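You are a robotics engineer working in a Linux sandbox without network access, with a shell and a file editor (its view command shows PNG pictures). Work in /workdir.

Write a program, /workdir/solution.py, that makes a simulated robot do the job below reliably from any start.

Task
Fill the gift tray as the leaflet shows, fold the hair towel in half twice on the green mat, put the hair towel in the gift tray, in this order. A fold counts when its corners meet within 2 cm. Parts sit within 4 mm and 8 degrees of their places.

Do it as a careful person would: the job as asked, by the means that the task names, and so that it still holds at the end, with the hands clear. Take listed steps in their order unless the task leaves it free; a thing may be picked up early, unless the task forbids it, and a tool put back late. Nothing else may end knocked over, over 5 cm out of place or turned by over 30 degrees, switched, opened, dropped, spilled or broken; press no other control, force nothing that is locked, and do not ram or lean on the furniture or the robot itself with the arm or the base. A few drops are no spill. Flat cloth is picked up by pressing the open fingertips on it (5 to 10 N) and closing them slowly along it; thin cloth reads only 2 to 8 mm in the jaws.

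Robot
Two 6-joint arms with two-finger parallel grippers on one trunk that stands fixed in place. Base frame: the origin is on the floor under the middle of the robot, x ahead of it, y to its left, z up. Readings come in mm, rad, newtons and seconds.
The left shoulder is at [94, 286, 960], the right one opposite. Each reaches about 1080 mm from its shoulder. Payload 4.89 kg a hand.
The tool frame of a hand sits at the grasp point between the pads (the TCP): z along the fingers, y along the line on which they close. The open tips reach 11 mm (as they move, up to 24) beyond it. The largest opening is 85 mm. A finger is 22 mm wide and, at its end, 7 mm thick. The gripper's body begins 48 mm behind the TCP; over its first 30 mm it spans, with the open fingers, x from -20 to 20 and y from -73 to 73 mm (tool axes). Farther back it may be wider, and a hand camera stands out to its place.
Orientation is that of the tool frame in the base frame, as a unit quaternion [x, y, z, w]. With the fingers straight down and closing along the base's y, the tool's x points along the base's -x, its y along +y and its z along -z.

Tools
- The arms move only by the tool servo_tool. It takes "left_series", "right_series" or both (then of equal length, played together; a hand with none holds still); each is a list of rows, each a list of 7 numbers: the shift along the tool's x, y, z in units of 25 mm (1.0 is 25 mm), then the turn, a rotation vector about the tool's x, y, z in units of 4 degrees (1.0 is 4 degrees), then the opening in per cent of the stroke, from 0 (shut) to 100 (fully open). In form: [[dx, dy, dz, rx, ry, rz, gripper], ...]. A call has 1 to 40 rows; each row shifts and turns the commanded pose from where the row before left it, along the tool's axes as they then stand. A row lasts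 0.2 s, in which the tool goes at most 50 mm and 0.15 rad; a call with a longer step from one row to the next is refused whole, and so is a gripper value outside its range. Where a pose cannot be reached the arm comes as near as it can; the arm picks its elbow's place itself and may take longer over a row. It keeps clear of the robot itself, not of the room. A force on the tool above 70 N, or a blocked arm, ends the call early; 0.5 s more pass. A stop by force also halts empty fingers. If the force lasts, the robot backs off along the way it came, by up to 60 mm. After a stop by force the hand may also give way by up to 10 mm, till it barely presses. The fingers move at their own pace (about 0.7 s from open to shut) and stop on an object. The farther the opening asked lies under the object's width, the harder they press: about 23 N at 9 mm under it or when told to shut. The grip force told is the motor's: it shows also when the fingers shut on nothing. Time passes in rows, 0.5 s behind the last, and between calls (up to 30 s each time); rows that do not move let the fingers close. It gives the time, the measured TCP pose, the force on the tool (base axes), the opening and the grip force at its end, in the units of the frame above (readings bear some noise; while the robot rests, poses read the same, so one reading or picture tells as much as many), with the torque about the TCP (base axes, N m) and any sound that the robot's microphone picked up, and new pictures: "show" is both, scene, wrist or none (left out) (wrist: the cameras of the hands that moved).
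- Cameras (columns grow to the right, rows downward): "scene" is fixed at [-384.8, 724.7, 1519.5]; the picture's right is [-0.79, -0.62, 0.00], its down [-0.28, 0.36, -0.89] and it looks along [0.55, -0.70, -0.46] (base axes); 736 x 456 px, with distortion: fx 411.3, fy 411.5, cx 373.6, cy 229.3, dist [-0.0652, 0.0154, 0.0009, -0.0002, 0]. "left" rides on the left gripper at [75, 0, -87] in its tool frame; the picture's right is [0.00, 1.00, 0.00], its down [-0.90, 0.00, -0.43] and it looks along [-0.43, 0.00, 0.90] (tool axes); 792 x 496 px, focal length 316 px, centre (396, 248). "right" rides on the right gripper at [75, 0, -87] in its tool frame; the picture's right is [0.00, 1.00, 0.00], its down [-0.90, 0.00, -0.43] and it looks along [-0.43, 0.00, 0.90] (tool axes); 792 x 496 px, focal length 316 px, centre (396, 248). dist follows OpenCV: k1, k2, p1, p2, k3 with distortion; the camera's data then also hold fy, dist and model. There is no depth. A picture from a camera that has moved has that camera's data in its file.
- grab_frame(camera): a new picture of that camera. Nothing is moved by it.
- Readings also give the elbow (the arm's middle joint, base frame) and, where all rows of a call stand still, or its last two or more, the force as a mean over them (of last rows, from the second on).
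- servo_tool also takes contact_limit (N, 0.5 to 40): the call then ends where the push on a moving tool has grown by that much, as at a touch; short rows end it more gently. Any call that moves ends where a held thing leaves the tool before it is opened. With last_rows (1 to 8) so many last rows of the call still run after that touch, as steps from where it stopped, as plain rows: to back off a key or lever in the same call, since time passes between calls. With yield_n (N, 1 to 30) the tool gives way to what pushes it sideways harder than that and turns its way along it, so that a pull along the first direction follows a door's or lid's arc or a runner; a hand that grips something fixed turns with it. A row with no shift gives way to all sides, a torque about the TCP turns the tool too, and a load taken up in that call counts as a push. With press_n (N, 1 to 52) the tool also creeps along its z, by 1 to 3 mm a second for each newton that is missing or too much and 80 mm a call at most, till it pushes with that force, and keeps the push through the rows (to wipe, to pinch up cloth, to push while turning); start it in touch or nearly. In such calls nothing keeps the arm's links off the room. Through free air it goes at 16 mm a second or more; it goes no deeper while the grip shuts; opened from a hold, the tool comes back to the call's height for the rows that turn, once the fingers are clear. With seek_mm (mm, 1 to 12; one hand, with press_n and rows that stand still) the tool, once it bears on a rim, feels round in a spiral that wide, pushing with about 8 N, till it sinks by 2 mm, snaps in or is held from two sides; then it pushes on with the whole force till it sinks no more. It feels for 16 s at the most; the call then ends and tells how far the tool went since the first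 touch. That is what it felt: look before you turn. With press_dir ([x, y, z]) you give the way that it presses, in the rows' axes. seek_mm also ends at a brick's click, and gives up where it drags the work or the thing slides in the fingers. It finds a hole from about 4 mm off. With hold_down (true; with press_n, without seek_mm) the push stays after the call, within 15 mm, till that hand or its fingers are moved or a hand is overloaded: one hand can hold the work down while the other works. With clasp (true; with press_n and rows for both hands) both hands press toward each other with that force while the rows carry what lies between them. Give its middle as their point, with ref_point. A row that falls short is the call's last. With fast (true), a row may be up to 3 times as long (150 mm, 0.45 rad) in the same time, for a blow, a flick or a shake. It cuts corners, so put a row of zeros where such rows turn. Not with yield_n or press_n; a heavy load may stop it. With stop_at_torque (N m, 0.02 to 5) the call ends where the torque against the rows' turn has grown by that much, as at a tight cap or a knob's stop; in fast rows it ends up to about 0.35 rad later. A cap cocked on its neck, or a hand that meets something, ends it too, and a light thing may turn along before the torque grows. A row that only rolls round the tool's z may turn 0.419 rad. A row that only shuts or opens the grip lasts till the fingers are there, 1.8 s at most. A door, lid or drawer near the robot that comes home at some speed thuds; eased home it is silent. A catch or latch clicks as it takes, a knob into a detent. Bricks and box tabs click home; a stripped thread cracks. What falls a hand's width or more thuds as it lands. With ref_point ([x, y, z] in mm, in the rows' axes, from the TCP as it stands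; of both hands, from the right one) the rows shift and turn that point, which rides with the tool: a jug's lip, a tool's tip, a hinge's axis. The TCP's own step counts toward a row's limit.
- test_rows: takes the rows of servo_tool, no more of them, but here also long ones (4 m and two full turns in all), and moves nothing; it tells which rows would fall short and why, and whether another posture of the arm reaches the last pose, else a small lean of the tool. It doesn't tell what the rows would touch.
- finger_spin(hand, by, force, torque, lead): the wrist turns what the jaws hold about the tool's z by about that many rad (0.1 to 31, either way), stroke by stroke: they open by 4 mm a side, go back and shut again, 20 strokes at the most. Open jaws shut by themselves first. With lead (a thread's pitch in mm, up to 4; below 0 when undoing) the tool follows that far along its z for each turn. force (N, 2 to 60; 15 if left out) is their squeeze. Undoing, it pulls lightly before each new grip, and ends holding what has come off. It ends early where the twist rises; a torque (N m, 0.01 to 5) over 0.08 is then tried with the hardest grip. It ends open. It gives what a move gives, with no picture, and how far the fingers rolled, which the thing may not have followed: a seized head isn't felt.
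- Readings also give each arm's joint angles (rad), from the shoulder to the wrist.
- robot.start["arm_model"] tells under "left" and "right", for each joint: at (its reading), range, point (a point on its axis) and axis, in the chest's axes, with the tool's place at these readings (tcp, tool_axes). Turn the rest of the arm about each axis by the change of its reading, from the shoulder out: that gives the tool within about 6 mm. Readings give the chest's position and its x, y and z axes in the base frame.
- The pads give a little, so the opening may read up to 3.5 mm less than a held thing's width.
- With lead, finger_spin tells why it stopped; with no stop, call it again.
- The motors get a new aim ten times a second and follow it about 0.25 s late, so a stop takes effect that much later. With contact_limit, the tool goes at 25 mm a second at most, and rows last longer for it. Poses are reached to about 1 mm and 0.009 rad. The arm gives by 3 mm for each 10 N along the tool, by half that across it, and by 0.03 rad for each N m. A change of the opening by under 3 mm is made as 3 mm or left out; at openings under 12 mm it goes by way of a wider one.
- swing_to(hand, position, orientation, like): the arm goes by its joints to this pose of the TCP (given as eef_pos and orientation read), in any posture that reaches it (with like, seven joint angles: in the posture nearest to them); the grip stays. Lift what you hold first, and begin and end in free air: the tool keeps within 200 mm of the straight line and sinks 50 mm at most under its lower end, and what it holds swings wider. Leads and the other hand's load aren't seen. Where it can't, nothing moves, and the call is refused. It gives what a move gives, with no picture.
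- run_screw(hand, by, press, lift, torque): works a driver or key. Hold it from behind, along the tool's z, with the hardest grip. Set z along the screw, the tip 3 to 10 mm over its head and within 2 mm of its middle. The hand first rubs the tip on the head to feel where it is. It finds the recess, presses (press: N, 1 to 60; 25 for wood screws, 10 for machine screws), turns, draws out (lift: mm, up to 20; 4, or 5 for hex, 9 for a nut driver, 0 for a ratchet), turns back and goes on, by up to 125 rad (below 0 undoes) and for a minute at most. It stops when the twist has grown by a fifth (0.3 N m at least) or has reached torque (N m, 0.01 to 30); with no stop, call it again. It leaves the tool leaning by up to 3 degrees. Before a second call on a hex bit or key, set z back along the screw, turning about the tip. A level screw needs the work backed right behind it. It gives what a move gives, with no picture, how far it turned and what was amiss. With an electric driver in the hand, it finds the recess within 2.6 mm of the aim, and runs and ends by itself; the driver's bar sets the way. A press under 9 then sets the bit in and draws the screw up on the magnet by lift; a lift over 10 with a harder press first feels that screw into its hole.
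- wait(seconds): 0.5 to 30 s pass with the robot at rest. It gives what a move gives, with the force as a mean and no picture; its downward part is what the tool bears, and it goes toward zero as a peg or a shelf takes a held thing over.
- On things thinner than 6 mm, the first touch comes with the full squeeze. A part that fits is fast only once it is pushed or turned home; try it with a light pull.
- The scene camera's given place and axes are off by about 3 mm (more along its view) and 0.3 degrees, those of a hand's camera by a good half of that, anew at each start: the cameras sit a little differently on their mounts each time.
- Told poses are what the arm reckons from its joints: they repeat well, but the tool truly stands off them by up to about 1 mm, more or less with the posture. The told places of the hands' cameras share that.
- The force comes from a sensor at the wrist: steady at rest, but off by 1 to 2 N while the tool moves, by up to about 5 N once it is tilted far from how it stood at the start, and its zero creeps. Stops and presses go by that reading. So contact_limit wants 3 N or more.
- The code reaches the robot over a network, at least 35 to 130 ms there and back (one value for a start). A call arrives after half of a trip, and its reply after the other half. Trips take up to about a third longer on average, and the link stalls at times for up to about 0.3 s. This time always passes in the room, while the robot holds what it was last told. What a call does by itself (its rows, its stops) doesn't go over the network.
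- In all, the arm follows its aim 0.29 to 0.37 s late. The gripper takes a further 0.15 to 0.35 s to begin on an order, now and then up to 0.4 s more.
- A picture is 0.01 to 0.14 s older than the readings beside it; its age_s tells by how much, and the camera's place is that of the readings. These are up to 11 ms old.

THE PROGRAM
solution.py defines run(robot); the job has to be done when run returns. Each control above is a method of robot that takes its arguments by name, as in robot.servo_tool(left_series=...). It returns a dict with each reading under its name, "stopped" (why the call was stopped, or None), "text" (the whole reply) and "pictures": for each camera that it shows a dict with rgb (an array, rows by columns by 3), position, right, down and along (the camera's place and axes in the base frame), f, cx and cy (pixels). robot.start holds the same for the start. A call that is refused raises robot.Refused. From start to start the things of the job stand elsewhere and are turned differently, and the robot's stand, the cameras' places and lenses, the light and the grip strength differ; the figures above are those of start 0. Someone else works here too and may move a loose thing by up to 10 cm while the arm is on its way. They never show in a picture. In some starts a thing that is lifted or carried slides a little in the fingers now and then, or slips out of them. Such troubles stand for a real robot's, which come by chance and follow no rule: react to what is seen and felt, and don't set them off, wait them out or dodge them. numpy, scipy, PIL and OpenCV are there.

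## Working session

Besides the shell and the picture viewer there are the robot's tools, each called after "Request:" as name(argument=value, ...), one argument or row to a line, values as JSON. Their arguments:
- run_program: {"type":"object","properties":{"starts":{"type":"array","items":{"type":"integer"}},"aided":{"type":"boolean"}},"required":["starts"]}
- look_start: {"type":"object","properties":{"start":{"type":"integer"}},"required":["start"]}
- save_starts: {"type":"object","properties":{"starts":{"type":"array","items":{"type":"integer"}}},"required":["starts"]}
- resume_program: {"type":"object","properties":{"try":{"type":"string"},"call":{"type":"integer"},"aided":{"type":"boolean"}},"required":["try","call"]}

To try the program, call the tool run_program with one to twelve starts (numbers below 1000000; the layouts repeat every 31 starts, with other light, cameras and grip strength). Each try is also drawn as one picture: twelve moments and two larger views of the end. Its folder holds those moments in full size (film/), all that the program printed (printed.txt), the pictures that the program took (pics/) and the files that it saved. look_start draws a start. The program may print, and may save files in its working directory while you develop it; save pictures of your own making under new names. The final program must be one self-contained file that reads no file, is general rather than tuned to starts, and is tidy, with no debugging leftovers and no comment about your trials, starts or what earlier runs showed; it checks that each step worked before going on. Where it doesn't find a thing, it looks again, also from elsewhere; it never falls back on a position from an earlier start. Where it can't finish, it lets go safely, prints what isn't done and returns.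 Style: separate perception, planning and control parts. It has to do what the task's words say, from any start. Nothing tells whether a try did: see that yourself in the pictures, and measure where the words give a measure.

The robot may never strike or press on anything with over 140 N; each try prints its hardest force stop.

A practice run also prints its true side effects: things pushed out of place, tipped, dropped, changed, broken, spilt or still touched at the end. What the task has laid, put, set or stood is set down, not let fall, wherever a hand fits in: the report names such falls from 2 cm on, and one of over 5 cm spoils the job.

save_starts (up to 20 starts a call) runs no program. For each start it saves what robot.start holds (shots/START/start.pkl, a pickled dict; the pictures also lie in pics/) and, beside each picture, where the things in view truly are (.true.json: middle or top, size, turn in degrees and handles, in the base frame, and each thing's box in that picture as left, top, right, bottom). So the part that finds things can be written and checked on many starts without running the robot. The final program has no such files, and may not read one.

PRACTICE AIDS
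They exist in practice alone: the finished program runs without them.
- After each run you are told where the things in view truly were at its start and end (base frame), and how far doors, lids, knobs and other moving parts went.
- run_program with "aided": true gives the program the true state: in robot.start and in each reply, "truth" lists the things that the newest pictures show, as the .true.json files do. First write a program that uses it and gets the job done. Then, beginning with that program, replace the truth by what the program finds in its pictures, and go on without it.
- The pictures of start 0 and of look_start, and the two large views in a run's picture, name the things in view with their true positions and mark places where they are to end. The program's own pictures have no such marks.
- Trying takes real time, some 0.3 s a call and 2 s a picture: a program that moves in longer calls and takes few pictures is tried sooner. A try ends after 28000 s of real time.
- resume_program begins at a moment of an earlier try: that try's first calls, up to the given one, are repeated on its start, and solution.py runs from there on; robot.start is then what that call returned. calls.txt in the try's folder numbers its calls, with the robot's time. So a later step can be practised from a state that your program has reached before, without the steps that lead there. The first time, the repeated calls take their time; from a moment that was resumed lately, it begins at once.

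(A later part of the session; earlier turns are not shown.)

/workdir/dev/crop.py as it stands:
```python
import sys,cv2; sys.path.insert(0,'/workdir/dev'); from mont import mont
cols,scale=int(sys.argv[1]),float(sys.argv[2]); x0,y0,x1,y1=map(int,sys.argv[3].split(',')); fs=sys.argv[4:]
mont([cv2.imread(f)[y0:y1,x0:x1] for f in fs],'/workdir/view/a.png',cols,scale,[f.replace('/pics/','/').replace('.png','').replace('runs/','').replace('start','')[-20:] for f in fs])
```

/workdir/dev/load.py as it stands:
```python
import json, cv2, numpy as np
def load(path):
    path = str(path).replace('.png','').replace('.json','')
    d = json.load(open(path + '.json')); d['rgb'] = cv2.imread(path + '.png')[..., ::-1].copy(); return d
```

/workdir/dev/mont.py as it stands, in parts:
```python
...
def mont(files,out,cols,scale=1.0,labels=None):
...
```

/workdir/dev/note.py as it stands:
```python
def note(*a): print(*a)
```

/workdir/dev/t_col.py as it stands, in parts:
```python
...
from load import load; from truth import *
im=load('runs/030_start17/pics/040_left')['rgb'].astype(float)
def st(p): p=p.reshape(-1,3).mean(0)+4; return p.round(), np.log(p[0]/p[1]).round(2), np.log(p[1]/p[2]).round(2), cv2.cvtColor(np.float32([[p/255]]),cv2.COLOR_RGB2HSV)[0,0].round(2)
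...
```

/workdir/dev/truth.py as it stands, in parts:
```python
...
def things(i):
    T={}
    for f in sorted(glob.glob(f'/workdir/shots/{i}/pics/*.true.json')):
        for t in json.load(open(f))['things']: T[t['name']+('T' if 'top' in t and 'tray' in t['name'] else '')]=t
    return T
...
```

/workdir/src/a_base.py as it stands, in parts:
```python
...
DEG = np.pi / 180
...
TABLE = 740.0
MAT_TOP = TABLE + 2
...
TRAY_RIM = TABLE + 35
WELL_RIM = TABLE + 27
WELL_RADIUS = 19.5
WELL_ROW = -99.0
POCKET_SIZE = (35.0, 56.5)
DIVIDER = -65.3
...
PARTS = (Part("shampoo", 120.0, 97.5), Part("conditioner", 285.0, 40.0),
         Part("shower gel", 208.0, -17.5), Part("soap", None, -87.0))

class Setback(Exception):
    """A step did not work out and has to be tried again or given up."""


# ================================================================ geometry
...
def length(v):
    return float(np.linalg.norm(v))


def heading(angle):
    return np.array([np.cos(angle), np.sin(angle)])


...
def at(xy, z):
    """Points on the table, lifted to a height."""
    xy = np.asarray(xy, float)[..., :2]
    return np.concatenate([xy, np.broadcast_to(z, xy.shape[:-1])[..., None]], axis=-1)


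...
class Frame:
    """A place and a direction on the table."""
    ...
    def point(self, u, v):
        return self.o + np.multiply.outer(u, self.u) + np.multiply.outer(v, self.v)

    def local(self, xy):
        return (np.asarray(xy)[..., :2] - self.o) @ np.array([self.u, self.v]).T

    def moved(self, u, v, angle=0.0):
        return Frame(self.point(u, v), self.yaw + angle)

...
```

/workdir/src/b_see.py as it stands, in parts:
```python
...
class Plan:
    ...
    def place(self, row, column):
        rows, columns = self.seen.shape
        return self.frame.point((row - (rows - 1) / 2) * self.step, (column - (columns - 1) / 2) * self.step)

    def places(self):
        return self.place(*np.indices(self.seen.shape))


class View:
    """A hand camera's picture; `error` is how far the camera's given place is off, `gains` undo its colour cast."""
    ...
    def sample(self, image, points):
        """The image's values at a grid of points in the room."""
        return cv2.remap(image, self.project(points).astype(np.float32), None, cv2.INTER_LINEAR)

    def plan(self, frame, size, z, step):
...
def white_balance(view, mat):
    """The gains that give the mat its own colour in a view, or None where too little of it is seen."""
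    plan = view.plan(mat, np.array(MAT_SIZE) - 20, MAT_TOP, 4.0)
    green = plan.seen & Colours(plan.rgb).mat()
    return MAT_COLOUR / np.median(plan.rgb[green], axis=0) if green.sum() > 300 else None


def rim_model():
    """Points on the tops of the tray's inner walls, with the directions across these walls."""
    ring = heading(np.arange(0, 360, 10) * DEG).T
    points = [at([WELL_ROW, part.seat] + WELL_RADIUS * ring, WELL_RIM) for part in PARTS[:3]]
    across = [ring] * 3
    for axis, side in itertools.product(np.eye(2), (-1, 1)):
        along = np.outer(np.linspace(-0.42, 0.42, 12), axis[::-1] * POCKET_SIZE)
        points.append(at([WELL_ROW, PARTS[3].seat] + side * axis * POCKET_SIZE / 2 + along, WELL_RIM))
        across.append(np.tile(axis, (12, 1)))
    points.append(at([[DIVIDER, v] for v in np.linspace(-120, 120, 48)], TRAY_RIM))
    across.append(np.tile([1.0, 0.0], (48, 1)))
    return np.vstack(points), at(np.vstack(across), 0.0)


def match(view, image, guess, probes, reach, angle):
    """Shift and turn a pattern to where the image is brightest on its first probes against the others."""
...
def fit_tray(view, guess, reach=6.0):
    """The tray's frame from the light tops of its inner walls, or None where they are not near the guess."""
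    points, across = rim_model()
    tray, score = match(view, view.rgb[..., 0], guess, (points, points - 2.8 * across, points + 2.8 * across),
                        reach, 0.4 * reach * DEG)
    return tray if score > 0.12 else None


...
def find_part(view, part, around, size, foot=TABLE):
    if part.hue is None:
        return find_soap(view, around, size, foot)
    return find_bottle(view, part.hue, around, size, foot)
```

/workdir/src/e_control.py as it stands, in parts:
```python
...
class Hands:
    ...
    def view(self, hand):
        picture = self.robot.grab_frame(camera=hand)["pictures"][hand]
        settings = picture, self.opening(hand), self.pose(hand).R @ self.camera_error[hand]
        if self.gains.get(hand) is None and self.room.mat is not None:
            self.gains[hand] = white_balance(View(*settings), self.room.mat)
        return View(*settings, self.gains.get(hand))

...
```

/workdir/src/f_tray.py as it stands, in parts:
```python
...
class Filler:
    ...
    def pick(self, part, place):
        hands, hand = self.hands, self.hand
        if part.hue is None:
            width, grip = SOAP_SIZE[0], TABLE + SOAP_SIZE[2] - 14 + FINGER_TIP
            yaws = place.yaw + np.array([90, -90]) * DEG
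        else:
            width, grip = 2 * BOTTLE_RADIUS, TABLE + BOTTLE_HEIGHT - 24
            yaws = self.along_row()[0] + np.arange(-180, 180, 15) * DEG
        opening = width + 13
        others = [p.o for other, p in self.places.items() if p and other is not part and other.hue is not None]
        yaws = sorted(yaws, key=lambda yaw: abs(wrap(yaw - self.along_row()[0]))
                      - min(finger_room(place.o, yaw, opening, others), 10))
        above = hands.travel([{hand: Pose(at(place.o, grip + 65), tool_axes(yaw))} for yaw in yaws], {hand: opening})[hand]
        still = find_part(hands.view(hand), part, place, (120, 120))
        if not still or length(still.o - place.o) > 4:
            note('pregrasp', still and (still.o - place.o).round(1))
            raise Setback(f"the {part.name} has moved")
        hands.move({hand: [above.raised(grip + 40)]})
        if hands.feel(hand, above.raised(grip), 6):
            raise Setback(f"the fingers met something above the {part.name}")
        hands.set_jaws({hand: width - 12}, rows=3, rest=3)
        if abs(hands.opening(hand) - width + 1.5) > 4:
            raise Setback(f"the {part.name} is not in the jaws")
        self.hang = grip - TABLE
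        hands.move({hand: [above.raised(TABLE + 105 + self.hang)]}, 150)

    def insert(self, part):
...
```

Request:
run_program(
  starts=[2,3,5,7,9,11,13,17,22,25],
  aided=true,
)

```text
start 2: the program ran to its end; ended at 165 s after 140 calls; force stops 0; side effects: none; picture: runs/031_start2/film.png
truly, at the start (base frame, mm): mini shampoo middle [630.0, 361.0, 782.0], turned -142.0 degrees; mini conditioner middle [635.0, 300.0, 782.0], turned -169.0 degrees; mini shower gel middle [625.0, 244.0, 782.0], turned -73.0 degrees; wrapped soap middle [638.0, 155.0, 760.0], turned -114.0 degrees; hair towel middle [793.0, -235.0, 763.0], its own corners [[779.0, -250.0, 745.0], [921.0, -317.0, 747.0], [836.0, -110.0, 745.0], [665.0, -132.0, 745.0]], 35% lying open; green mat top [775.0, -155.0, 742.0], turned -90.0 degrees; gift tray top [864.0, 235.0, 745.0], turned 180.0 degrees; gift tray middle [830.0, 235.0, 757.0], turned 180.0 degrees
truly, at the end (base frame, mm): mini shampoo middle [733.0, 332.0, 787.0], turned -142.0 degrees; mini conditioner middle [732.0, 275.0, 787.0], turned -170.0 degrees; mini shower gel middle [733.0, 217.0, 787.0], turned -73.0 degrees; wrapped soap middle [638.0, 155.0, 760.0], turned -114.0 degrees; hair towel middle [793.0, -235.0, 763.0], its own corners [[779.0, -250.0, 745.0], [921.0, -317.0, 747.0], [836.0, -110.0, 745.0], [665.0, -132.0, 745.0]], 35% lying open; green mat top [775.0, -155.0, 742.0], turned -90.0 degrees; gift tray top [864.0, 235.0, 745.0], turned 180.0 degrees; gift tray middle [830.0, 235.0, 757.0], turned 180.0 degrees; red mailer left inner wall middle [733.0, -561.0, 741.0], turned to -0.0 degrees (shut 90.0, open 0.0); gift leaflet middle [1141.0, -114.0, 873.0],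 turned -88.0 degrees; red mailer left wall top middle [733.0, -590.0, 741.0], turned to -0.0 degrees (shut 90.0, open 0.0)
truly, parts that move: red mailer left inner wall turns from 90 (shut) to 0 (open) degrees: -0 at the start, -0 to -0 on the way, -0 at the end; red mailer left wall top turns from 90 (shut) to 0 (open) degrees: -0 at the start, -0 to -0 on the way, -0 at the end
pregrasp [0.2 4.3]
SETBACK the shampoo has moved
pregrasp [0.5 4.8]
SETBACK the shampoo has moved
pregrasp [0.8 4.7]
SETBACK the conditioner has moved
pregrasp [0.5 4.4]
SETBACK the conditioner has moved
pregrasp [0.5 4.2]
SETBACK the conditioner has moved
pregrasp [0.2 4.7]
SETBACK the shower gel has moved
pregrasp [0.2 5.2]
SETBACK the shower gel has moved
pregrasp [0.2 4.9]
SETBACK the shower gel has moved
pregrasp [-8.3  4. ]
SETBACK the soap has moved
pregrasp [-8.3  3. ]
SETBACK the soap has moved
pregrasp [-8.2  3.8]
SETBACK the soap has moved
pregrasp [-8.2  3.9]
SETBACK the soap has moved
pregrasp [-8.1  3.6]
SETBACK the soap has moved
GAVE UP the soap has moved
mat [ 777.5 -157.5] 0 161.6

start 3: the program ran to its end; ended at 147 s after 110 calls; force stops 0; side effects: none; picture: runs/031_start3/film.png
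truly, at the start (base frame, mm): mini shampoo middle [336.0, 19.0, 782.0], turned -123.0 degrees; mini conditioner middle [392.0, 36.0, 782.0], turned -1.0 degrees; mini shower gel middle [477.0, 52.0, 782.0], turned 20.0 degrees; wrapped soap middle [572.0, 35.0, 760.0], turned -25.0 degrees; hair towel middle [873.0, 176.0, 766.0], its own corners [[882.0, 167.0, 745.0], [936.0, 310.0, 752.0], [815.0, 239.0, 781.0], [762.0, 43.0, 745.0]], 30% lying open; gift tray top [465.0, 264.0, 745.0], turned -90.0 degrees; gift leaflet middle [732.0, 515.0, 873.0], turned 11.0 degrees; gift tray middle [465.0, 230.0, 757.0], turned -90.0 degrees
truly, at the end (base frame, mm): mini shampoo middle [367.0, 132.0, 787.0], turned -123.0 degrees; mini conditioner middle [426.0, 132.0, 787.0], turned 0.0 degrees; mini shower gel middle [484.0, 132.0, 787.0], turned 19.0 degrees; wrapped soap middle [556.0, 132.0, 765.0], turned -90.0 degrees; hair towel middle [873.0, 176.0, 766.0], its own corners [[882.0, 167.0, 745.0], [936.0, 310.0, 752.0], [815.0, 239.0, 781.0], [762.0, 43.0, 745.0]], 30% lying open; green mat top [855.0, 175.0, 742.0], turned 0.0 degrees; gift tray top [465.0, 264.0, 745.0], turned -90.0 degrees; gift leaflet middle [732.0, 515.0, 873.0], turned 11.0 degrees
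pregrasp [-5.6 -0.8]
SETBACK the shower gel has moved
pregrasp [-5.9 -0.8]
SETBACK the shower gel has moved
pregrasp [-5.9 -0.5]
SETBACK the shower gel has moved
pregrasp [-5.3 -0.5]
SETBACK the shower gel has moved
mat [857.5 177.5] 90 144.2

start 5: the program ran to its end; ended at 48 s after 41 calls; force stops 0; side effects: none; picture: runs/031_start5/film.png
truly, at the start (base frame, mm): mini shampoo middle [683.0, 524.0, 782.0], turned 173.0 degrees; mini conditioner middle [700.0, 468.0, 782.0], turned -31.0 degrees; mini shower gel middle [664.0, 380.0, 782.0], turned 32.0 degrees; wrapped soap middle [685.0, 305.0, 760.0], turned 170.0 degrees; hair towel middle [816.0, -5.0, 765.0], its own corners [[794.0, -12.0, 745.0], [906.0, -113.0, 746.0], [900.0, 16.0, 763.0], [745.0, 146.0, 745.0]], 30% lying open; green mat top [825.0, -5.0, 742.0], turned -90.0 degrees; gift tray top [914.0, 385.0, 745.0], turned 180.0 degrees; gift tray middle [880.0, 385.0, 757.0], turned 180.0 degrees
truly, at the end (base frame, mm): mini shampoo middle [683.0, 524.0, 782.0], turned 173.0 degrees; mini conditioner middle [700.0, 468.0, 782.0], turned -31.0 degrees; mini shower gel middle [664.0, 380.0, 782.0], turned 32.0 degrees; wrapped soap middle [685.0, 305.0, 760.0], turned 170.0 degrees; hair towel middle [816.0, -5.0, 765.0], its own corners [[794.0, -12.0, 745.0], [906.0, -113.0, 746.0], [900.0, 16.0, 763.0], [745.0, 146.0, 745.0]], 30% lying open; green mat top [825.0, -5.0, 742.0], turned -90.0 degrees; gift tray top [914.0, 385.0, 745.0], turned 180.0 degrees; gift tray middle [880.0, 385.0, 757.0], turned 180.0 degrees; red mailer left inner wall middle [783.0, -411.0, 741.0], turned to -0.0 degrees (shut 90.0, open 0.0)
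truly, parts that move: red mailer left inner wall turns from 90 (shut) to 0 (open) degrees: -0 at the start, -0 to -0 on the way, -0 at the end; red mailer left wall top turns from 90 (shut) to 0 (open) degrees: -0 at the start, -0 to -0 on the way, -0 at the end
pregrasp [-0.1  5.8]
SETBACK the shampoo has moved
pregrasp [0.5 5.8]
SETBACK the shampoo has moved
pregrasp [0.5 5.8]
SETBACK the shampoo has moved
pregrasp [0.1 6.6]
SETBACK the shampoo has moved
pregrasp [0.2 5.9]
SETBACK the shampoo has moved
GAVE UP the shampoo has moved
mat [822.5  -7.5] 0 44.5

start 7: the program ran to its end; ended at 47 s after 41 calls; force stops 0; side effects: none; picture: runs/031_start7/film.png
truly, at the start (base frame, mm): mini shampoo middle [641.0, 371.0, 782.0], turned 15.0 degrees; mini conditioner middle [663.0, 248.0, 782.0], turned -16.0 degrees; mini shower gel middle [609.0, 265.0, 782.0], turned 96.0 degrees; wrapped soap middle [654.0, 171.0, 760.0], turned -172.0 degrees; hair towel middle [796.0, -159.0, 763.0], its own corners [[783.0, -176.0, 745.0], [933.0, -222.0, 747.0], [820.0, -27.0, 745.0], [663.0, -72.0, 745.0]], 34% lying open; green mat top [775.0, -105.0, 742.0], turned -90.0 degrees; gift tray top [864.0, 285.0, 745.0], turned 180.0 degrees; gift tray middle [830.0, 285.0, 757.0], turned 180.0 degrees
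truly, at the end (base frame, mm): mini shampoo middle [641.0, 371.0, 782.0], turned 15.0 degrees; mini conditioner middle [663.0, 248.0, 782.0], turned -16.0 degrees; mini shower gel middle [609.0, 265.0, 782.0], turned 96.0 degrees; wrapped soap middle [654.0, 171.0, 760.0], turned -172.0 degrees; hair towel middle [796.0, -159.0, 763.0], its own corners [[783.0, -176.0, 745.0], [933.0, -222.0, 747.0], [820.0, -27.0, 745.0], [663.0, -72.0, 745.0]], 34% lying open; green mat top [775.0, -105.0, 742.0], turned -90.0 degrees; gift tray top [864.0, 285.0, 745.0], turned 180.0 degrees; gift tray middle [830.0, 285.0, 757.0], turned 180.0 degrees; red mailer left inner wall middle [733.0, -511.0, 741.0], turned to -0.0 degrees (shut 90.0, open 0.0); gift leaflet middle [1134.0, -32.0, 873.0], turned -101.0 degrees; red mailer left wall top middle [733.0, -540.0, 741.0], turned to -0.0 degrees (shut 90.0, open 0.0)
truly, parts that move: red mailer left inner wall turns from 90 (shut) to 0 (open) degrees: -0 at the start, -0 to -0 on the way, -0 at the end; red mailer left wall top turns from 90 (shut) to 0 (open) degrees: -0 at the start, -0 to -0 on the way, -0 at the end
pregrasp [-0.2  5.2]
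SETBACK the shampoo has moved
pregrasp [-0.5  5.7]
SETBACK the shampoo has moved
pregrasp [0.1 5.2]
SETBACK the shampoo has moved
pregrasp [0.1 5.7]
SETBACK the shampoo has moved
pregrasp [-0.2  5.2]
SETBACK the shampoo has moved
GAVE UP the shampoo has moved
mat [ 772.5 -107.5] 0 43.6

start 9: the program ran to its end; ended at 72 s after 58 calls; force stops 0; side effects: none; picture: runs/031_start9/film.png
truly, at the start (base frame, mm): mini shampoo middle [624.0, 458.0, 782.0], turned 112.0 degrees; mini conditioner middle [636.0, 375.0, 782.0], turned 97.0 degrees; mini shower gel middle [652.0, 308.0, 782.0], turned -173.0 degrees; wrapped soap middle [624.0, 241.0, 760.0], turned 2.0 degrees; hair towel middle [753.0, -51.0, 764.0], its own corners [[742.0, -62.0, 745.0], [849.0, -164.0, 747.0], [834.0, 73.0, 745.0], [660.0, 89.0, 745.0]], 33% lying open; green mat top [775.0, -55.0, 742.0], turned -90.0 degrees; gift tray top [864.0, 335.0, 745.0], turned 180.0 degrees; gift tray middle [830.0, 335.0, 757.0], turned 180.0 degrees
truly, at the end (base frame, mm): mini shampoo middle [733.0, 433.0, 787.0], turned 112.0 degrees; mini conditioner middle [636.0, 375.0, 782.0], turned 97.0 degrees; mini shower gel middle [652.0, 308.0, 782.0], turned -173.0 degrees; wrapped soap middle [624.0, 241.0, 760.0], turned 2.0 degrees; hair towel middle [753.0, -51.0, 764.0], its own corners [[742.0, -62.0, 745.0], [849.0, -164.0, 747.0], [834.0, 73.0, 745.0], [660.0, 89.0, 745.0]], 33% lying open; green mat top [775.0, -55.0, 742.0], turned -90.0 degrees; gift tray top [864.0, 335.0, 745.0], turned 180.0 degrees; gift tray middle [830.0, 335.0, 757.0], turned 180.0 degrees; red mailer left inner wall middle [733.0, -461.0, 741.0], turned to -0.0 degrees (shut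 90.0, open 0.0)
truly, parts that move: red mailer left inner wall turns from 90 (shut) to 0 (open) degrees: -0 at the start, -0 to -0 on the way, -0 at the end
pregrasp [-0.2  6.1]
SETBACK the conditioner has moved
pregrasp [0.2 6.3]
SETBACK the conditioner has moved
pregrasp [0.5 6.2]
SETBACK the conditioner has moved
pregrasp [-0.2  6.1]
SETBACK the conditioner has moved
pregrasp [-0.5  6.2]
SETBACK the conditioner has moved
GAVE UP the conditioner has moved
mat [777.5 -52.5] 0 69.0

start 11: the program ran to its end; ended at 47 s after 41 calls; force stops 0; side effects: none; picture: runs/031_start11/film.png
truly, at the start (base frame, mm): mini shampoo middle [698.0, 336.0, 782.0], turned -28.0 degrees; mini conditioner middle [687.0, 228.0, 782.0], turned 70.0 degrees; mini shower gel middle [695.0, 152.0, 782.0], turned 89.0 degrees; wrapped soap middle [685.0, 61.0, 760.0], turned -78.0 degrees; hair towel middle [859.0, -228.0, 764.0], its own corners [[844.0, -238.0, 745.0], [966.0, -328.0, 746.0], [947.0, -169.0, 745.0], [737.0, -91.0, 745.0]], 33% lying open; green mat top [825.0, -205.0, 742.0], turned -90.0 degrees; gift tray top [914.0, 185.0, 745.0], turned 180.0 degrees
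truly, at the end (base frame, mm): mini shampoo middle [698.0, 336.0, 782.0], turned -28.0 degrees; mini conditioner middle [687.0, 228.0, 782.0], turned 70.0 degrees; mini shower gel middle [695.0, 152.0, 782.0], turned 89.0 degrees; wrapped soap middle [685.0, 61.0, 760.0], turned -78.0 degrees; hair towel middle [859.0, -228.0, 764.0], its own corners [[844.0, -238.0, 745.0], [966.0, -328.0, 746.0], [947.0, -169.0, 745.0], [737.0, -91.0, 745.0]], 33% lying open; green mat top [825.0, -205.0, 742.0], turned -90.0 degrees; gift tray top [914.0, 185.0, 745.0], turned 180.0 degrees; gift tray middle [880.0, 185.0, 757.0], turned 180.0 degrees; red mailer left inner wall middle [783.0, -611.0, 741.0], turned to -0.0 degrees (shut 90.0, open 0.0)
truly, parts that move: red mailer left inner wall turns from 90 (shut) to 0 (open) degrees: -0 at the start, -0 to -0 on the way, -0 at the end; red mailer left wall top turns from 90 (shut) to 0 (open) degrees: -0 at the start, -0 to -0 on the way, -0 at the end
pregrasp None
SETBACK the shampoo has moved
pregrasp None
SETBACK the shampoo has moved
pregrasp None
SETBACK the shampoo has moved
pregrasp None
SETBACK the shampoo has moved
pregrasp None
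SETBACK the shampoo has moved
GAVE UP the shampoo has moved
mat [ 827.5 -207.5] 0 44.0

start 13: the program ran to its end; ended at 74 s after 58 calls; force stops 0; side effects: none; picture: runs/031_start13/film.png
truly, at the start (base frame, mm): mini shampoo middle [633.0, 337.0, 782.0], turned -117.0 degrees; mini conditioner middle [656.0, 268.0, 782.0], turned -96.0 degrees; mini shower gel middle [636.0, 195.0, 782.0], turned -97.0 degrees; wrapped soap middle [638.0, 137.0, 760.0], turned 109.0 degrees; hair towel middle [802.0, -267.0, 763.0], its own corners [[790.0, -269.0, 745.0], [895.0, -368.0, 748.0], [914.0, -203.0, 745.0], [704.0, -120.0, 745.0]], 33% lying open; green mat top [775.0, -155.0, 742.0], turned -90.0 degrees; gift tray top [864.0, 235.0, 745.0], turned 180.0 degrees; gift tray middle [830.0, 235.0, 757.0], turned 180.0 degrees
truly, at the end (base frame, mm): mini shampoo middle [731.0, 333.0, 787.0], turned -117.0 degrees; mini conditioner middle [656.0, 268.0, 782.0], turned -96.0 degrees; mini shower gel middle [636.0, 195.0, 782.0], turned -97.0 degrees; wrapped soap middle [638.0, 137.0, 760.0], turned 109.0 degrees; hair towel middle [802.0, -267.0, 763.0], its own corners [[790.0, -269.0, 745.0], [895.0, -368.0, 748.0], [914.0, -203.0, 745.0], [704.0, -120.0, 745.0]], 33% lying open; green mat top [775.0, -155.0, 742.0], turned -90.0 degrees; gift tray top [864.0, 235.0, 745.0], turned 180.0 degrees; gift tray middle [830.0, 235.0, 757.0], turned 180.0 degrees; gift leaflet middle [1114.0, -136.0, 873.0], turned -97.0 degrees; red mailer left inner wall middle [733.0, -561.0, 741.0], turned to -0.0 degrees (shut 90.0, open 0.0); red mailer left wall top middle [733.0, -590.0, 741.0], turned to -0.0 degrees (shut 90.0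, open 0.0)
truly, parts that move: red mailer left inner wall turns from 90 (shut) to 0 (open) degrees: -0 at the start, -0 to -0 on the way, -0 at the end; red mailer left wall top turns from 90 (shut) to 0 (open) degrees: -0 at the start, -0 to -0 on the way, -0 at the end
pregrasp [-0.2  5. ]
SETBACK the conditioner has moved
pregrasp [-0.1  4.7]
SETBACK the conditioner has moved
pregrasp [-0.3  4.4]
SETBACK the conditioner has moved
pregrasp [-0.5  4.7]
SETBACK the conditioner has moved
pregrasp [-0.8  4.4]
SETBACK the conditioner has moved
GAVE UP the conditioner has moved
mat [ 772.5 -152.5] 0 70.8

start 17: the program ran to its end; ended at 155 s after 109 calls; force stops 0; side effects: none; picture: runs/031_start17/film.png
truly, at the start (base frame, mm): mini shampoo middle [328.0, -40.0, 782.0], turned 164.0 degrees; mini conditioner middle [441.0, -79.0, 782.0], turned 117.0 degrees; mini shower gel middle [508.0, -54.0, 782.0], turned 59.0 degrees; wrapped soap middle [574.0, -64.0, 760.0], turned -1.0 degrees; hair towel middle [955.0, 61.0, 763.0], its own corners [[966.0, 45.0, 745.0], [1069.0, 152.0, 746.0], [835.0, 145.0, 745.0], [810.0, -13.0, 745.0]], 34% lying open; green mat top [855.0, 75.0, 742.0], turned 0.0 degrees; gift tray top [465.0, 164.0, 745.0], turned -90.0 degrees; gift leaflet middle [760.0, 409.0, 873.0], turned -4.0 degrees; gift tray middle [465.0, 130.0, 757.0], turned -90.0 degrees
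truly, at the end (base frame, mm): mini shampoo middle [366.0, 31.0, 787.0], turned 168.0 degrees; mini conditioner middle [425.0, 31.0, 787.0], turned 116.0 degrees; mini shower gel middle [483.0, 31.0, 787.0], turned 59.0 degrees; wrapped soap middle [554.0, 32.0, 765.0], turned -90.0 degrees; hair towel middle [955.0, 61.0, 763.0], its own corners [[966.0, 45.0, 745.0], [1069.0, 152.0, 746.0], [835.0, 145.0, 745.0], [810.0, -13.0, 745.0]], 34% lying open; green mat top [855.0, 75.0, 742.0], turned 0.0 degrees; gift leaflet middle [760.0, 409.0, 873.0], turned -4.0 degrees
down shampoo 4.2 [ 0.3 -0.1  0.7] stopped in row 12 (left hand): the force on the tool changed by as much as was asked; the 
pregrasp [-6.5 -0.1]
SETBACK the shower gel has moved
pregrasp [-6.5 -0.2]
SETBACK the shower gel has moved
pregrasp [-6.5 -0.2]
SETBACK the shower gel has moved
pregrasp [-6.5  0.1]
SETBACK the shower gel has moved
mat [852.5  77.5] 90 152.3

start 22: the program ran to its end; ended at 122 s after 97 calls; force stops 0; side effects: none; picture: runs/031_start22/film.png
truly, at the start (base frame, mm): mini shampoo middle [636.0, 536.0, 782.0], turned -72.0 degrees; mini conditioner middle [629.0, 442.0, 782.0], turned 45.0 degrees; mini shower gel middle [649.0, 336.0, 782.0], turned -92.0 degrees; wrapped soap middle [642.0, 264.0, 760.0], turned 20.0 degrees; hair towel middle [754.0, -107.0, 764.0], its own corners [[749.0, -105.0, 745.0], [850.0, -204.0, 748.0], [857.0, -26.0, 745.0], [654.0, 37.0, 745.0]], 32% lying open; green mat top [775.0, -5.0, 742.0], turned -90.0 degrees; gift tray top [864.0, 385.0, 745.0], turned 180.0 degrees
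truly, at the end (base frame, mm): mini shampoo middle [731.0, 483.0, 787.0], turned -74.0 degrees; mini conditioner middle [732.0, 425.0, 787.0], turned 45.0 degrees; mini shower gel middle [732.0, 367.0, 787.0], turned -98.0 degrees; wrapped soap middle [731.0, 294.0, 765.0], turned 1.0 degrees; hair towel middle [754.0, -107.0, 764.0], its own corners [[749.0, -105.0, 745.0], [850.0, -204.0, 748.0], [857.0, -26.0, 745.0], [654.0, 37.0, 745.0]], 32% lying open; green mat top [775.0, -5.0, 742.0], turned -90.0 degrees; gift tray top [864.0, 385.0, 745.0], turned -180.0 degrees; gift tray middle [830.0, 385.0, 757.0], turned -180.0 degrees; red mailer left inner wall middle [733.0, -411.0, 741.0], turned to -0.0 degrees (shut 90.0, open 0.0); gift leaflet middle [1135.0, 68.0, 873.0], turned -100.0 degrees
truly, parts that move: red mailer left inner wall turns from 90 (shut) to 0 (open) degrees: -0 at the start, -0 to -0 on the way, -0 at the end; red mailer left wall top turns from 90 (shut) to 0 (open) degrees: -0 at the start, -0 to -0 on the way, -0 at the end
pregrasp [0.2 4.7]
SETBACK the conditioner has moved
pregrasp [0.2 4.7]
SETBACK the conditioner has moved
pregrasp [0.2 5. ]
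SETBACK the conditioner has moved
SETBACK stopped in row 6 (left hand): the held thing left the tool; the commanded pose is now the measured one
mat [772.5  -7.5] 0 118.3

start 25: the program ran to its end; ended at 48 s after 41 calls; force stops 0; side effects: none; picture: runs/031_start25/film.png
truly, at the start (base frame, mm): mini shampoo middle [641.0, 507.0, 782.0], turned -40.0 degrees; mini conditioner middle [641.0, 434.0, 782.0], turned -93.0 degrees; mini shower gel middle [651.0, 379.0, 782.0], turned -33.0 degrees; wrapped soap middle [636.0, 291.0, 760.0], turned -66.0 degrees; hair towel middle [775.0, -118.0, 765.0], its own corners [[764.0, -132.0, 745.0], [882.0, -218.0, 748.0], [867.0, -56.0, 745.0], [660.0, 16.0, 745.0]], 32% lying open; green mat top [775.0, -5.0, 742.0], turned -90.0 degrees; gift tray top [864.0, 385.0, 745.0], turned 180.0 degrees; gift tray middle [830.0, 385.0, 757.0], turned 180.0 degrees
truly, at the end (base frame, mm): mini shampoo middle [641.0, 507.0, 782.0], turned -40.0 degrees; mini conditioner middle [641.0, 434.0, 782.0], turned -93.0 degrees; mini shower gel middle [651.0, 379.0, 782.0], turned -33.0 degrees; wrapped soap middle [636.0, 291.0, 760.0], turned -66.0 degrees; hair towel middle [775.0, -118.0, 765.0], its own corners [[764.0, -132.0, 745.0], [882.0, -218.0, 748.0], [867.0, -56.0, 745.0], [660.0, 16.0, 745.0]], 32% lying open; green mat top [775.0, -5.0, 742.0], turned -90.0 degrees; gift tray top [864.0, 385.0, 745.0], turned 180.0 degrees; gift tray middle [830.0, 385.0, 757.0], turned 180.0 degrees; red mailer left inner wall middle [733.0, -411.0, 741.0], turned to -0.0 degrees (shut 90.0, open 0.0); gift leaflet middle [1094.0, 135.0, 873.0], turned -89.0 degrees; red mailer left wall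 top middle [733.0, -440.0, 741.0], turned to -0.0 degrees (shut 90.0, open 0.0)
truly, parts that move: red mailer left inner wall turns from 90 (shut) to 0 (open) degrees: -0 at the start, -0 to -0 on the way, -0 at the end; red mailer left wall top turns from 90 (shut) to 0 (open) degrees: -0 at the start, -0 to -0 on the way, -0 at the end
pregrasp [0.5 5.1]
SETBACK the shampoo has moved
pregrasp [0.2 5.1]
SETBACK the shampoo has moved
pregrasp [0.2 4.8]
SETBACK the shampoo has moved
pregrasp [0.2 4.9]
SETBACK the shampoo has moved
pregrasp [0.8 4.6]
SETBACK the shampoo has moved
GAVE UP the shampoo has moved
mat [772.5  -2.5] 1 44.5
```

```bash
cd /workdir && cat > dev/t_rim.py <<'E'
import sys,glob; sys.path.insert(0,'dev')
exec(open('src/a_base.py').read()+open('src/b_see.py').read()); note=lambda *a:None
from load import load
def model(q):
    pv,pz,wz,du,wr,pa,pb,sp=q
    ring = heading(np.arange(0, 360, 10) * DEG).T
    points = [at([-99, 40+k*sp] + wr * ring, TABLE+wz) for k in (1,0,-1)]; across = [ring] * 3; S=np.array([pa,pb])
    for axis, side in itertools.product(np.eye(2), (-1, 1)):
        along = np.outer(np.linspace(-0.42, 0.42, 12), axis[::-1] * S)
        points.append(at([-99, pv] + side * axis * S / 2 + along, TABLE+pz)); across.append(np.tile(axis, (12, 1)))
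    points.append(at([[du, v] for v in np.linspace(-120, 120, 48)], TRAY_RIM)); across.append(np.tile([1.0, 0.0], (48, 1)))
    return np.vstack(points), at(np.vstack(across), 0.0)
V=[]
for s,tr in ((3,(465,230,90)),(22,(830,385,0)),(2,(830,235,0)),(17,(465,130,90))):
    fs=sorted(glob.glob(f'runs/031_start{s}/pics/*_left.png'))
    n=0
    for f in fs[2:]:
        d=load(f); 
        if abs(d['position'][2]-995)>8: continue
        v=View(d,40); T=fit_tray(v,Frame(np.array(tr[:2],float),tr[2]*DEG),5)
        k=tuple((np.array(d['position'][:2])/15).round())
        if T and k not in [x[3] for x in V]: V.append([v,T,np.log(cv2.GaussianBlur(v.rgb[...,0],(0,0),0.7)+4),k])
print(len(V))
def sc(v,T,L,P,A):
    w=lambda p: at(T.point(p[:,0],p[:,1]),p[:,2])[None]
    st=v.sample(L,w(P))-(v.sample(L,w(P+2.8*A))+v.sample(L,w(P-2.8*A)))/2
    return float((0.4*np.tanh(st/0.4)*(v.sample(v.clear,w(P))>.99)).sum())
for q in ([-87,27,27,-65.3,19.5,35,56.5,57.5],[-90,20,27,-65.3,19.5,36,58,58]):
  q=np.array(q,float)
  for it in range(4):
    P,A=model(q)
    for x in V: x[1]=match(x[0],x[0].rgb[...,0],x[1],(P,P-2.8*A,P+2.8*A),2.0,0.01)[0]
    r=optimize.minimize(lambda q:-sum(sc(*x[:3],*model(q)) for x in V),q,method='Nelder-Mead',options=dict(maxfev=500,initial_simplex=np.vstack([q,q+np.eye(8)*1.0])))
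    q=r.x
  print(q.round(1),round(r.fun))
E
python3 dev/t_rim.py; ls runs/031_start11/pics/*.png | sed -n 7,12p
```

```text
38
[-87.5  25.4  27.9 -65.3  19.7  35.1  56.9  57.2] -1681
[-89.   22.6  26.7 -65.7  19.8  35.9  57.6  57.6] -1677
runs/031_start11/pics/008_left.png
runs/031_start11/pics/011_left.png
runs/031_start11/pics/013_left.png
runs/031_start11/pics/015_left.png
runs/031_start11/pics/020_left.png
runs/031_start11/pics/022_left.png
```

```bash
cd /workdir && cat > dev/sub.py <<'E'
def sub(f,a,b):
    f='/workdir/src/'+f if '/' not in f else f
    s=open(f).read(); assert s.count(a)==1,(f,a,s.count(a)); open(f,'w').write(s.replace(a,b))
E
python3 - <<'E'
import sys; sys.path.insert(0,'/workdir/dev'); from sub import sub
A='a_base.py'
sub(A,'WELL_RIM = TABLE + 27\nWELL_RADIUS = 19.5','WELL_RIM = TABLE + 26\nPOCKET_RIM = TABLE + 21.5\nWELL_RADIUS = 19.9')
sub(A,'(35.0, 56.5)','(36.0, 58.0)'); sub(A,'-65.3','-65.8'); sub(A,'97.5)','98.0)'); sub(A,'-17.5)','-18.0)'); sub(A,'-87.0))\n\n\nclass Setback','-89.7))\n\n\nclass Setback')
sub('b_see.py','POCKET_SIZE / 2 + along, WELL_RIM','POCKET_SIZE / 2 + along, POCKET_RIM')
E
cat > dev/t_pre.py <<'E'
import sys,glob; sys.path.insert(0,'dev')
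exec(open('src/a_base.py').read()+open('src/b_see.py').read()); note=lambda *a:None
from load import load
import pickle
for r in sorted(glob.glob('runs/031*'))+sorted(glob.glob('runs/030*')):
    seen=set(); out=[]; g={}
    s=int(r.split('start')[1]); from truth import things
    try: T={t['name']:t for t in pickle.load(open(r+'/truth0.pkl','rb'))}
    except: T=things(s)
    m=things(s).get('green mat') or T.get('green mat')
    for f in sorted(glob.glob(r+'/pics/*_[lr]*.png'))[2:]:
        d=load(f); h=f[-8:]
        if g.get(h) is None and m: g[h]=white_balance(View(d,0),Frame(np.array(m['top'][:2]),m['turn']*DEG+np.pi/2 if 'turn' in m else 0))
        ax=np.array([d[k] for k in('right','down','along')]); z=-0.43*ax[1]+0.9*ax[2]; x=-0.9*ax[1]-0.43*ax[2]; tcp=np.array(d['position'])-75*x+87*z
        for p in PARTS:
            t=[v for k,v in T.items() if p.name in k]
            if not t: continue
            c=np.array(t[0]['middle'][:2])
            if length(tcp[:2]-c)<4 and 845<tcp[2]<870 and p.name not in seen:
                seen.add(p.name); F=find_part(View(d,45,0,g.get(h)),p,Frame(c,0),(120,120)); out.append((f[-12:-9],p.name[-3:],F and (F.o-c).round().tolist()))
    print(s,out)
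E
python3 -c "
import sys; sys.path.insert(0,'dev'); from truth import *; print(things(2)['green mat'])"; python3 dev/t_pre.py
```

```text
{'name': 'green mat', 'top': [775.0, -155.0, 742.0], 'size': [480.0, 336.0], 'yaw': -90.0}Traceback (most recent call last):
  File "/workdir/dev/t_pre.py", line 18, in <module>
    c=np.array(t[0]['middle'][:2])
               ~~~~^^^^^^^^^^
KeyError: 'middle'
```

```bash
cd /workdir && python3 -c "
import sys; sys.path.insert(0,'dev'); from truth import *; T=things(2); print(T['mini shampoo']); print(T['hair towel']); import pickle; print(pickle.load(open('runs/031_start2/truth0.pkl','rb'))[0])"; sed -i "s/m\['turn'\]\*DEG+np.pi\/2 if 'turn' in m else 0/m['yaw']*DEG+np.pi\/2/; s/t\[0\]\['middle'\]/t[0]['center']/" dev/t_pre.py;  python3 dev/t_pre.py
```

```text
{'name': 'mini shampoo', 'centre': [630.0, 361.0, 782.0], 'size': [32.0, 32.0, 84.0], 'yaw': -142.0, 'tilt': 0, 'foot_top_z': [740.0, 824.0], 'box': [193, 361, 209, 374]}
{'name': 'hair towel', 'centre': [793.0, -235.0, 763.0], 'corners': [[715.0, -288.0, 754.0], [921.0, -317.0, 747.0], [836.0, -110.0, 745.0], [665.0, -132.0, 745.0]], 'top_z': 810.0, 'own_corners': [[779.0, -250.0, 745.0], [921.0, -317.0, 747.0], [836.0, -110.0, 745.0], [665.0, -132.0, 745.0]], 'lies_open': 0.35, 'box': [249, 204, 296, 263]}
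{'name': 'mini shampoo', 'centre': [630.0, 361.0, 782.0], 'size': [32.0, 32.0, 84.0], 'yaw': -142.0, 'tilt': 0, 'foot_top_z': [740.0, 824.0]}Traceback (most recent call last):
  File "/workdir/dev/t_pre.py", line 18, in <module>
    c=np.array(t[0]['center'][:2])
               ~~~~^^^^^^^^^^
KeyError: 'center'
```

```bash
cd /workdir && sed -i "s/'center'/'centre'/" dev/t_pre.py;  python3 dev/t_pre.py
```

```text
11 [('015', 'poo', None)]
13 [('016', 'poo', [-0.0, 3.0]), ('037', 'ner', [-1.0, 2.0])]
17 [('023', 'poo', [-3.0, -2.0]), ('044', 'ner', [-1.0, -0.0]), ('065', 'gel', [-8.0, 0.0]), ('114', 'oap', [-1.0, -2.0])]
2 [('015', 'poo', [-1.0, 4.0]), ('050', 'ner', [-1.0, 3.0]), ('091', 'gel', [-1.0, 3.0]), ('133', 'oap', [-1.0, -1.0])]
22 [('015', 'poo', [-3.0, 4.0]), ('036', 'ner', [-3.0, 3.0]), ('077', 'gel', [-3.0, 3.0]), ('098', 'oap', [-4.0, 3.0])]
25 [('016', 'poo', [2.0, 4.0])]
3 [('023', 'poo', [-1.0, 0.0]), ('045', 'ner', [-1.0, -1.0]), ('066', 'gel', [-5.0, -0.0]), ('114', 'oap', [-1.0, -1.0])]
5 [('016', 'poo', [-3.0, 5.0])]
7 [('015', 'poo', [-2.0, 5.0])]
9 [('015', 'poo', [2.0, 2.0]), ('037', 'ner', [1.0, 6.0])]
1 [('015', 'poo', [2.0, 3.0]), ('036', 'ner', [-2.0, -1.0]), ('056', 'gel', [-2.0, -0.0]), ('078', 'oap', [-1.0, -2.0])]
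17 [('022', 'poo', [-3.0, -2.0])]
20 [('16_', 'poo', [0.0, 1.0]), ('50_', 'ner', [-4.0, 3.0]), ('70_', 'gel', [-3.0, 4.0]), ('91_', 'oap', [-0.0, 1.0])]
28 [('036', 'ner', None), ('077', 'oap', [-0.0, 2.0])]
```

```bash
cd /workdir && python3 - <<'E'
import sys; sys.path.insert(0,'/workdir/dev'); from sub import sub
sub('f_tray.py','''        still = find_part(hands.view(hand), part, place, (120, 120))
        if not still or length(still.o - place.o) > 4:
            note('pregrasp', still and (still.o - place.o).round(1))
''','''        now = find_part(hands.view(hand), part, place, (240, 240))
        if now and length(now.o - place.o) > 13:
            self.places[part] = now
''')
E
P=runs/031_start22/pics; ls $P/*.png | xargs -n1 basename | sed 's/_left.png//' | tr '\n' ' '; python3 - <<'E'
import glob,json
for f in sorted(glob.glob('/workdir/runs/031_start22/pics/*_left.json'))[14:]: print(f[-13:-10],[round(x) for x in json.load(open(f))['position']],end='; ')
E
```

```text
000 000_right.png 000_scene.png 002 003_right.png 006 008 011 013 015 023 025 031 034 036 041 043 048 050 055 057 064 071 073 075 077 085 087 094 096 098 105 108 114 116_right.png 048 [627, 440, 994]; 050 [627, 516, 951]; 055 [627, 441, 994]; 057 [626, 516, 951]; 064 [730, 425, 994]; 071 [628, 439, 994]; 073 [733, 422, 994]; 075 [646, 334, 994]; 077 [646, 409, 951]; 085 [730, 365, 995]; 087 [731, 439, 924]; 094 [730, 366, 993]; 096 [638, 262, 994]; 098 [613, 334, 937]; 105 [730, 297, 993]; 108 [729, 369, 909]; 114 [729, 293, 994]; 
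```

```bash
cd /workdir && cat > dev/t_heap.py <<'E'
import sys,glob; sys.path.insert(0,'dev')
exec(open('src/a_base.py').read()+open('src/b_see.py').read()); note=lambda *a:None
from load import load; from truth import things; from mont import mont
ims=[];L=[]
for r in sorted(glob.glob('runs/031*'))+['runs/030_start1','runs/030_start20','runs/030_start28']:
    s=int(r.split('start')[1]); T=things(s); f=sorted(glob.glob(r+'/pics/*.png'))[-1]; d=load(f); m=T.get('green mat')
    M=Frame(np.array(m['top'][:2]),m['yaw']*DEG+np.pi/2); v=View(d,0,0,white_balance(View(d,0),M))
    P=v.plan(M.moved(10,-40),(420,480),MAT_TOP+6,1.5); im=np.clip(P.rgb*P.seen[...,None],0,255).astype(np.uint8)[::-1,::-1,::-1].copy()
    for k,c in enumerate(T['hair towel']['own_corners']):
        q=P.frame.local(np.array(c))/1.5; cv2.putText(im,str(k),(int(160-q[1])-4,int(140-q[0])+4),0,0.45,(255,0,0) if c[2]<750 else (0,0,255),2)
    ims.append(im);L.append(f'{s} {f[-9:-4]}')
mont(ims,'view/a.png',5,1.0,L)
E
python3 dev/t_heap.py
```

```text
Traceback (most recent call last):
  File "/workdir/dev/t_heap.py", line 7, in <module>
    M=Frame(np.array(m['top'][:2]),m['yaw']*DEG+np.pi/2); v=View(d,0,0,white_balance(View(d,0),M))
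                     ~^^^^^^^
TypeError: 'NoneType' object is not subscriptable
```

View /workdir/view/a.png

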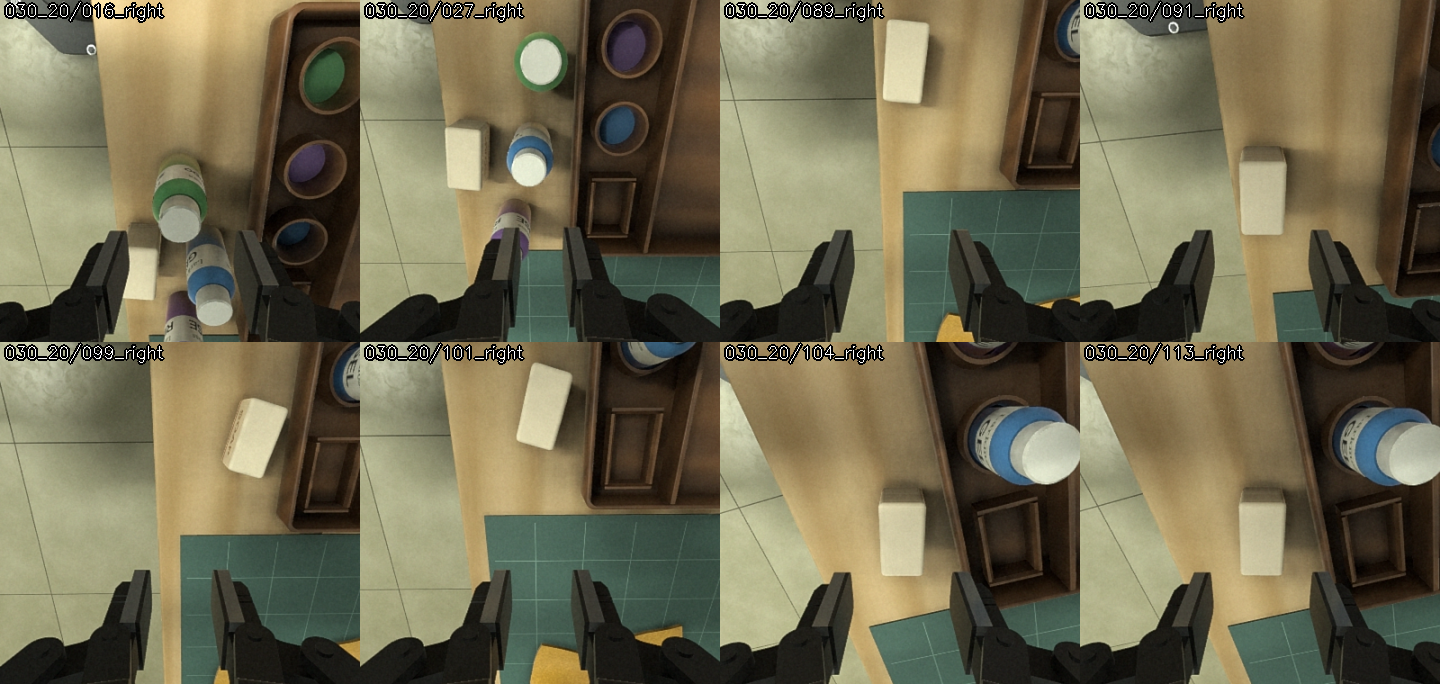

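```bash
cd /workdir && rm -f view/a.png; sed -i "s/m=T.get('green mat')/m=T.get('green mat') or dict(top=[855,175],yaw=0)/" dev/t_heap.py; python3 dev/t_heap.py
```

```text
(no output)
```

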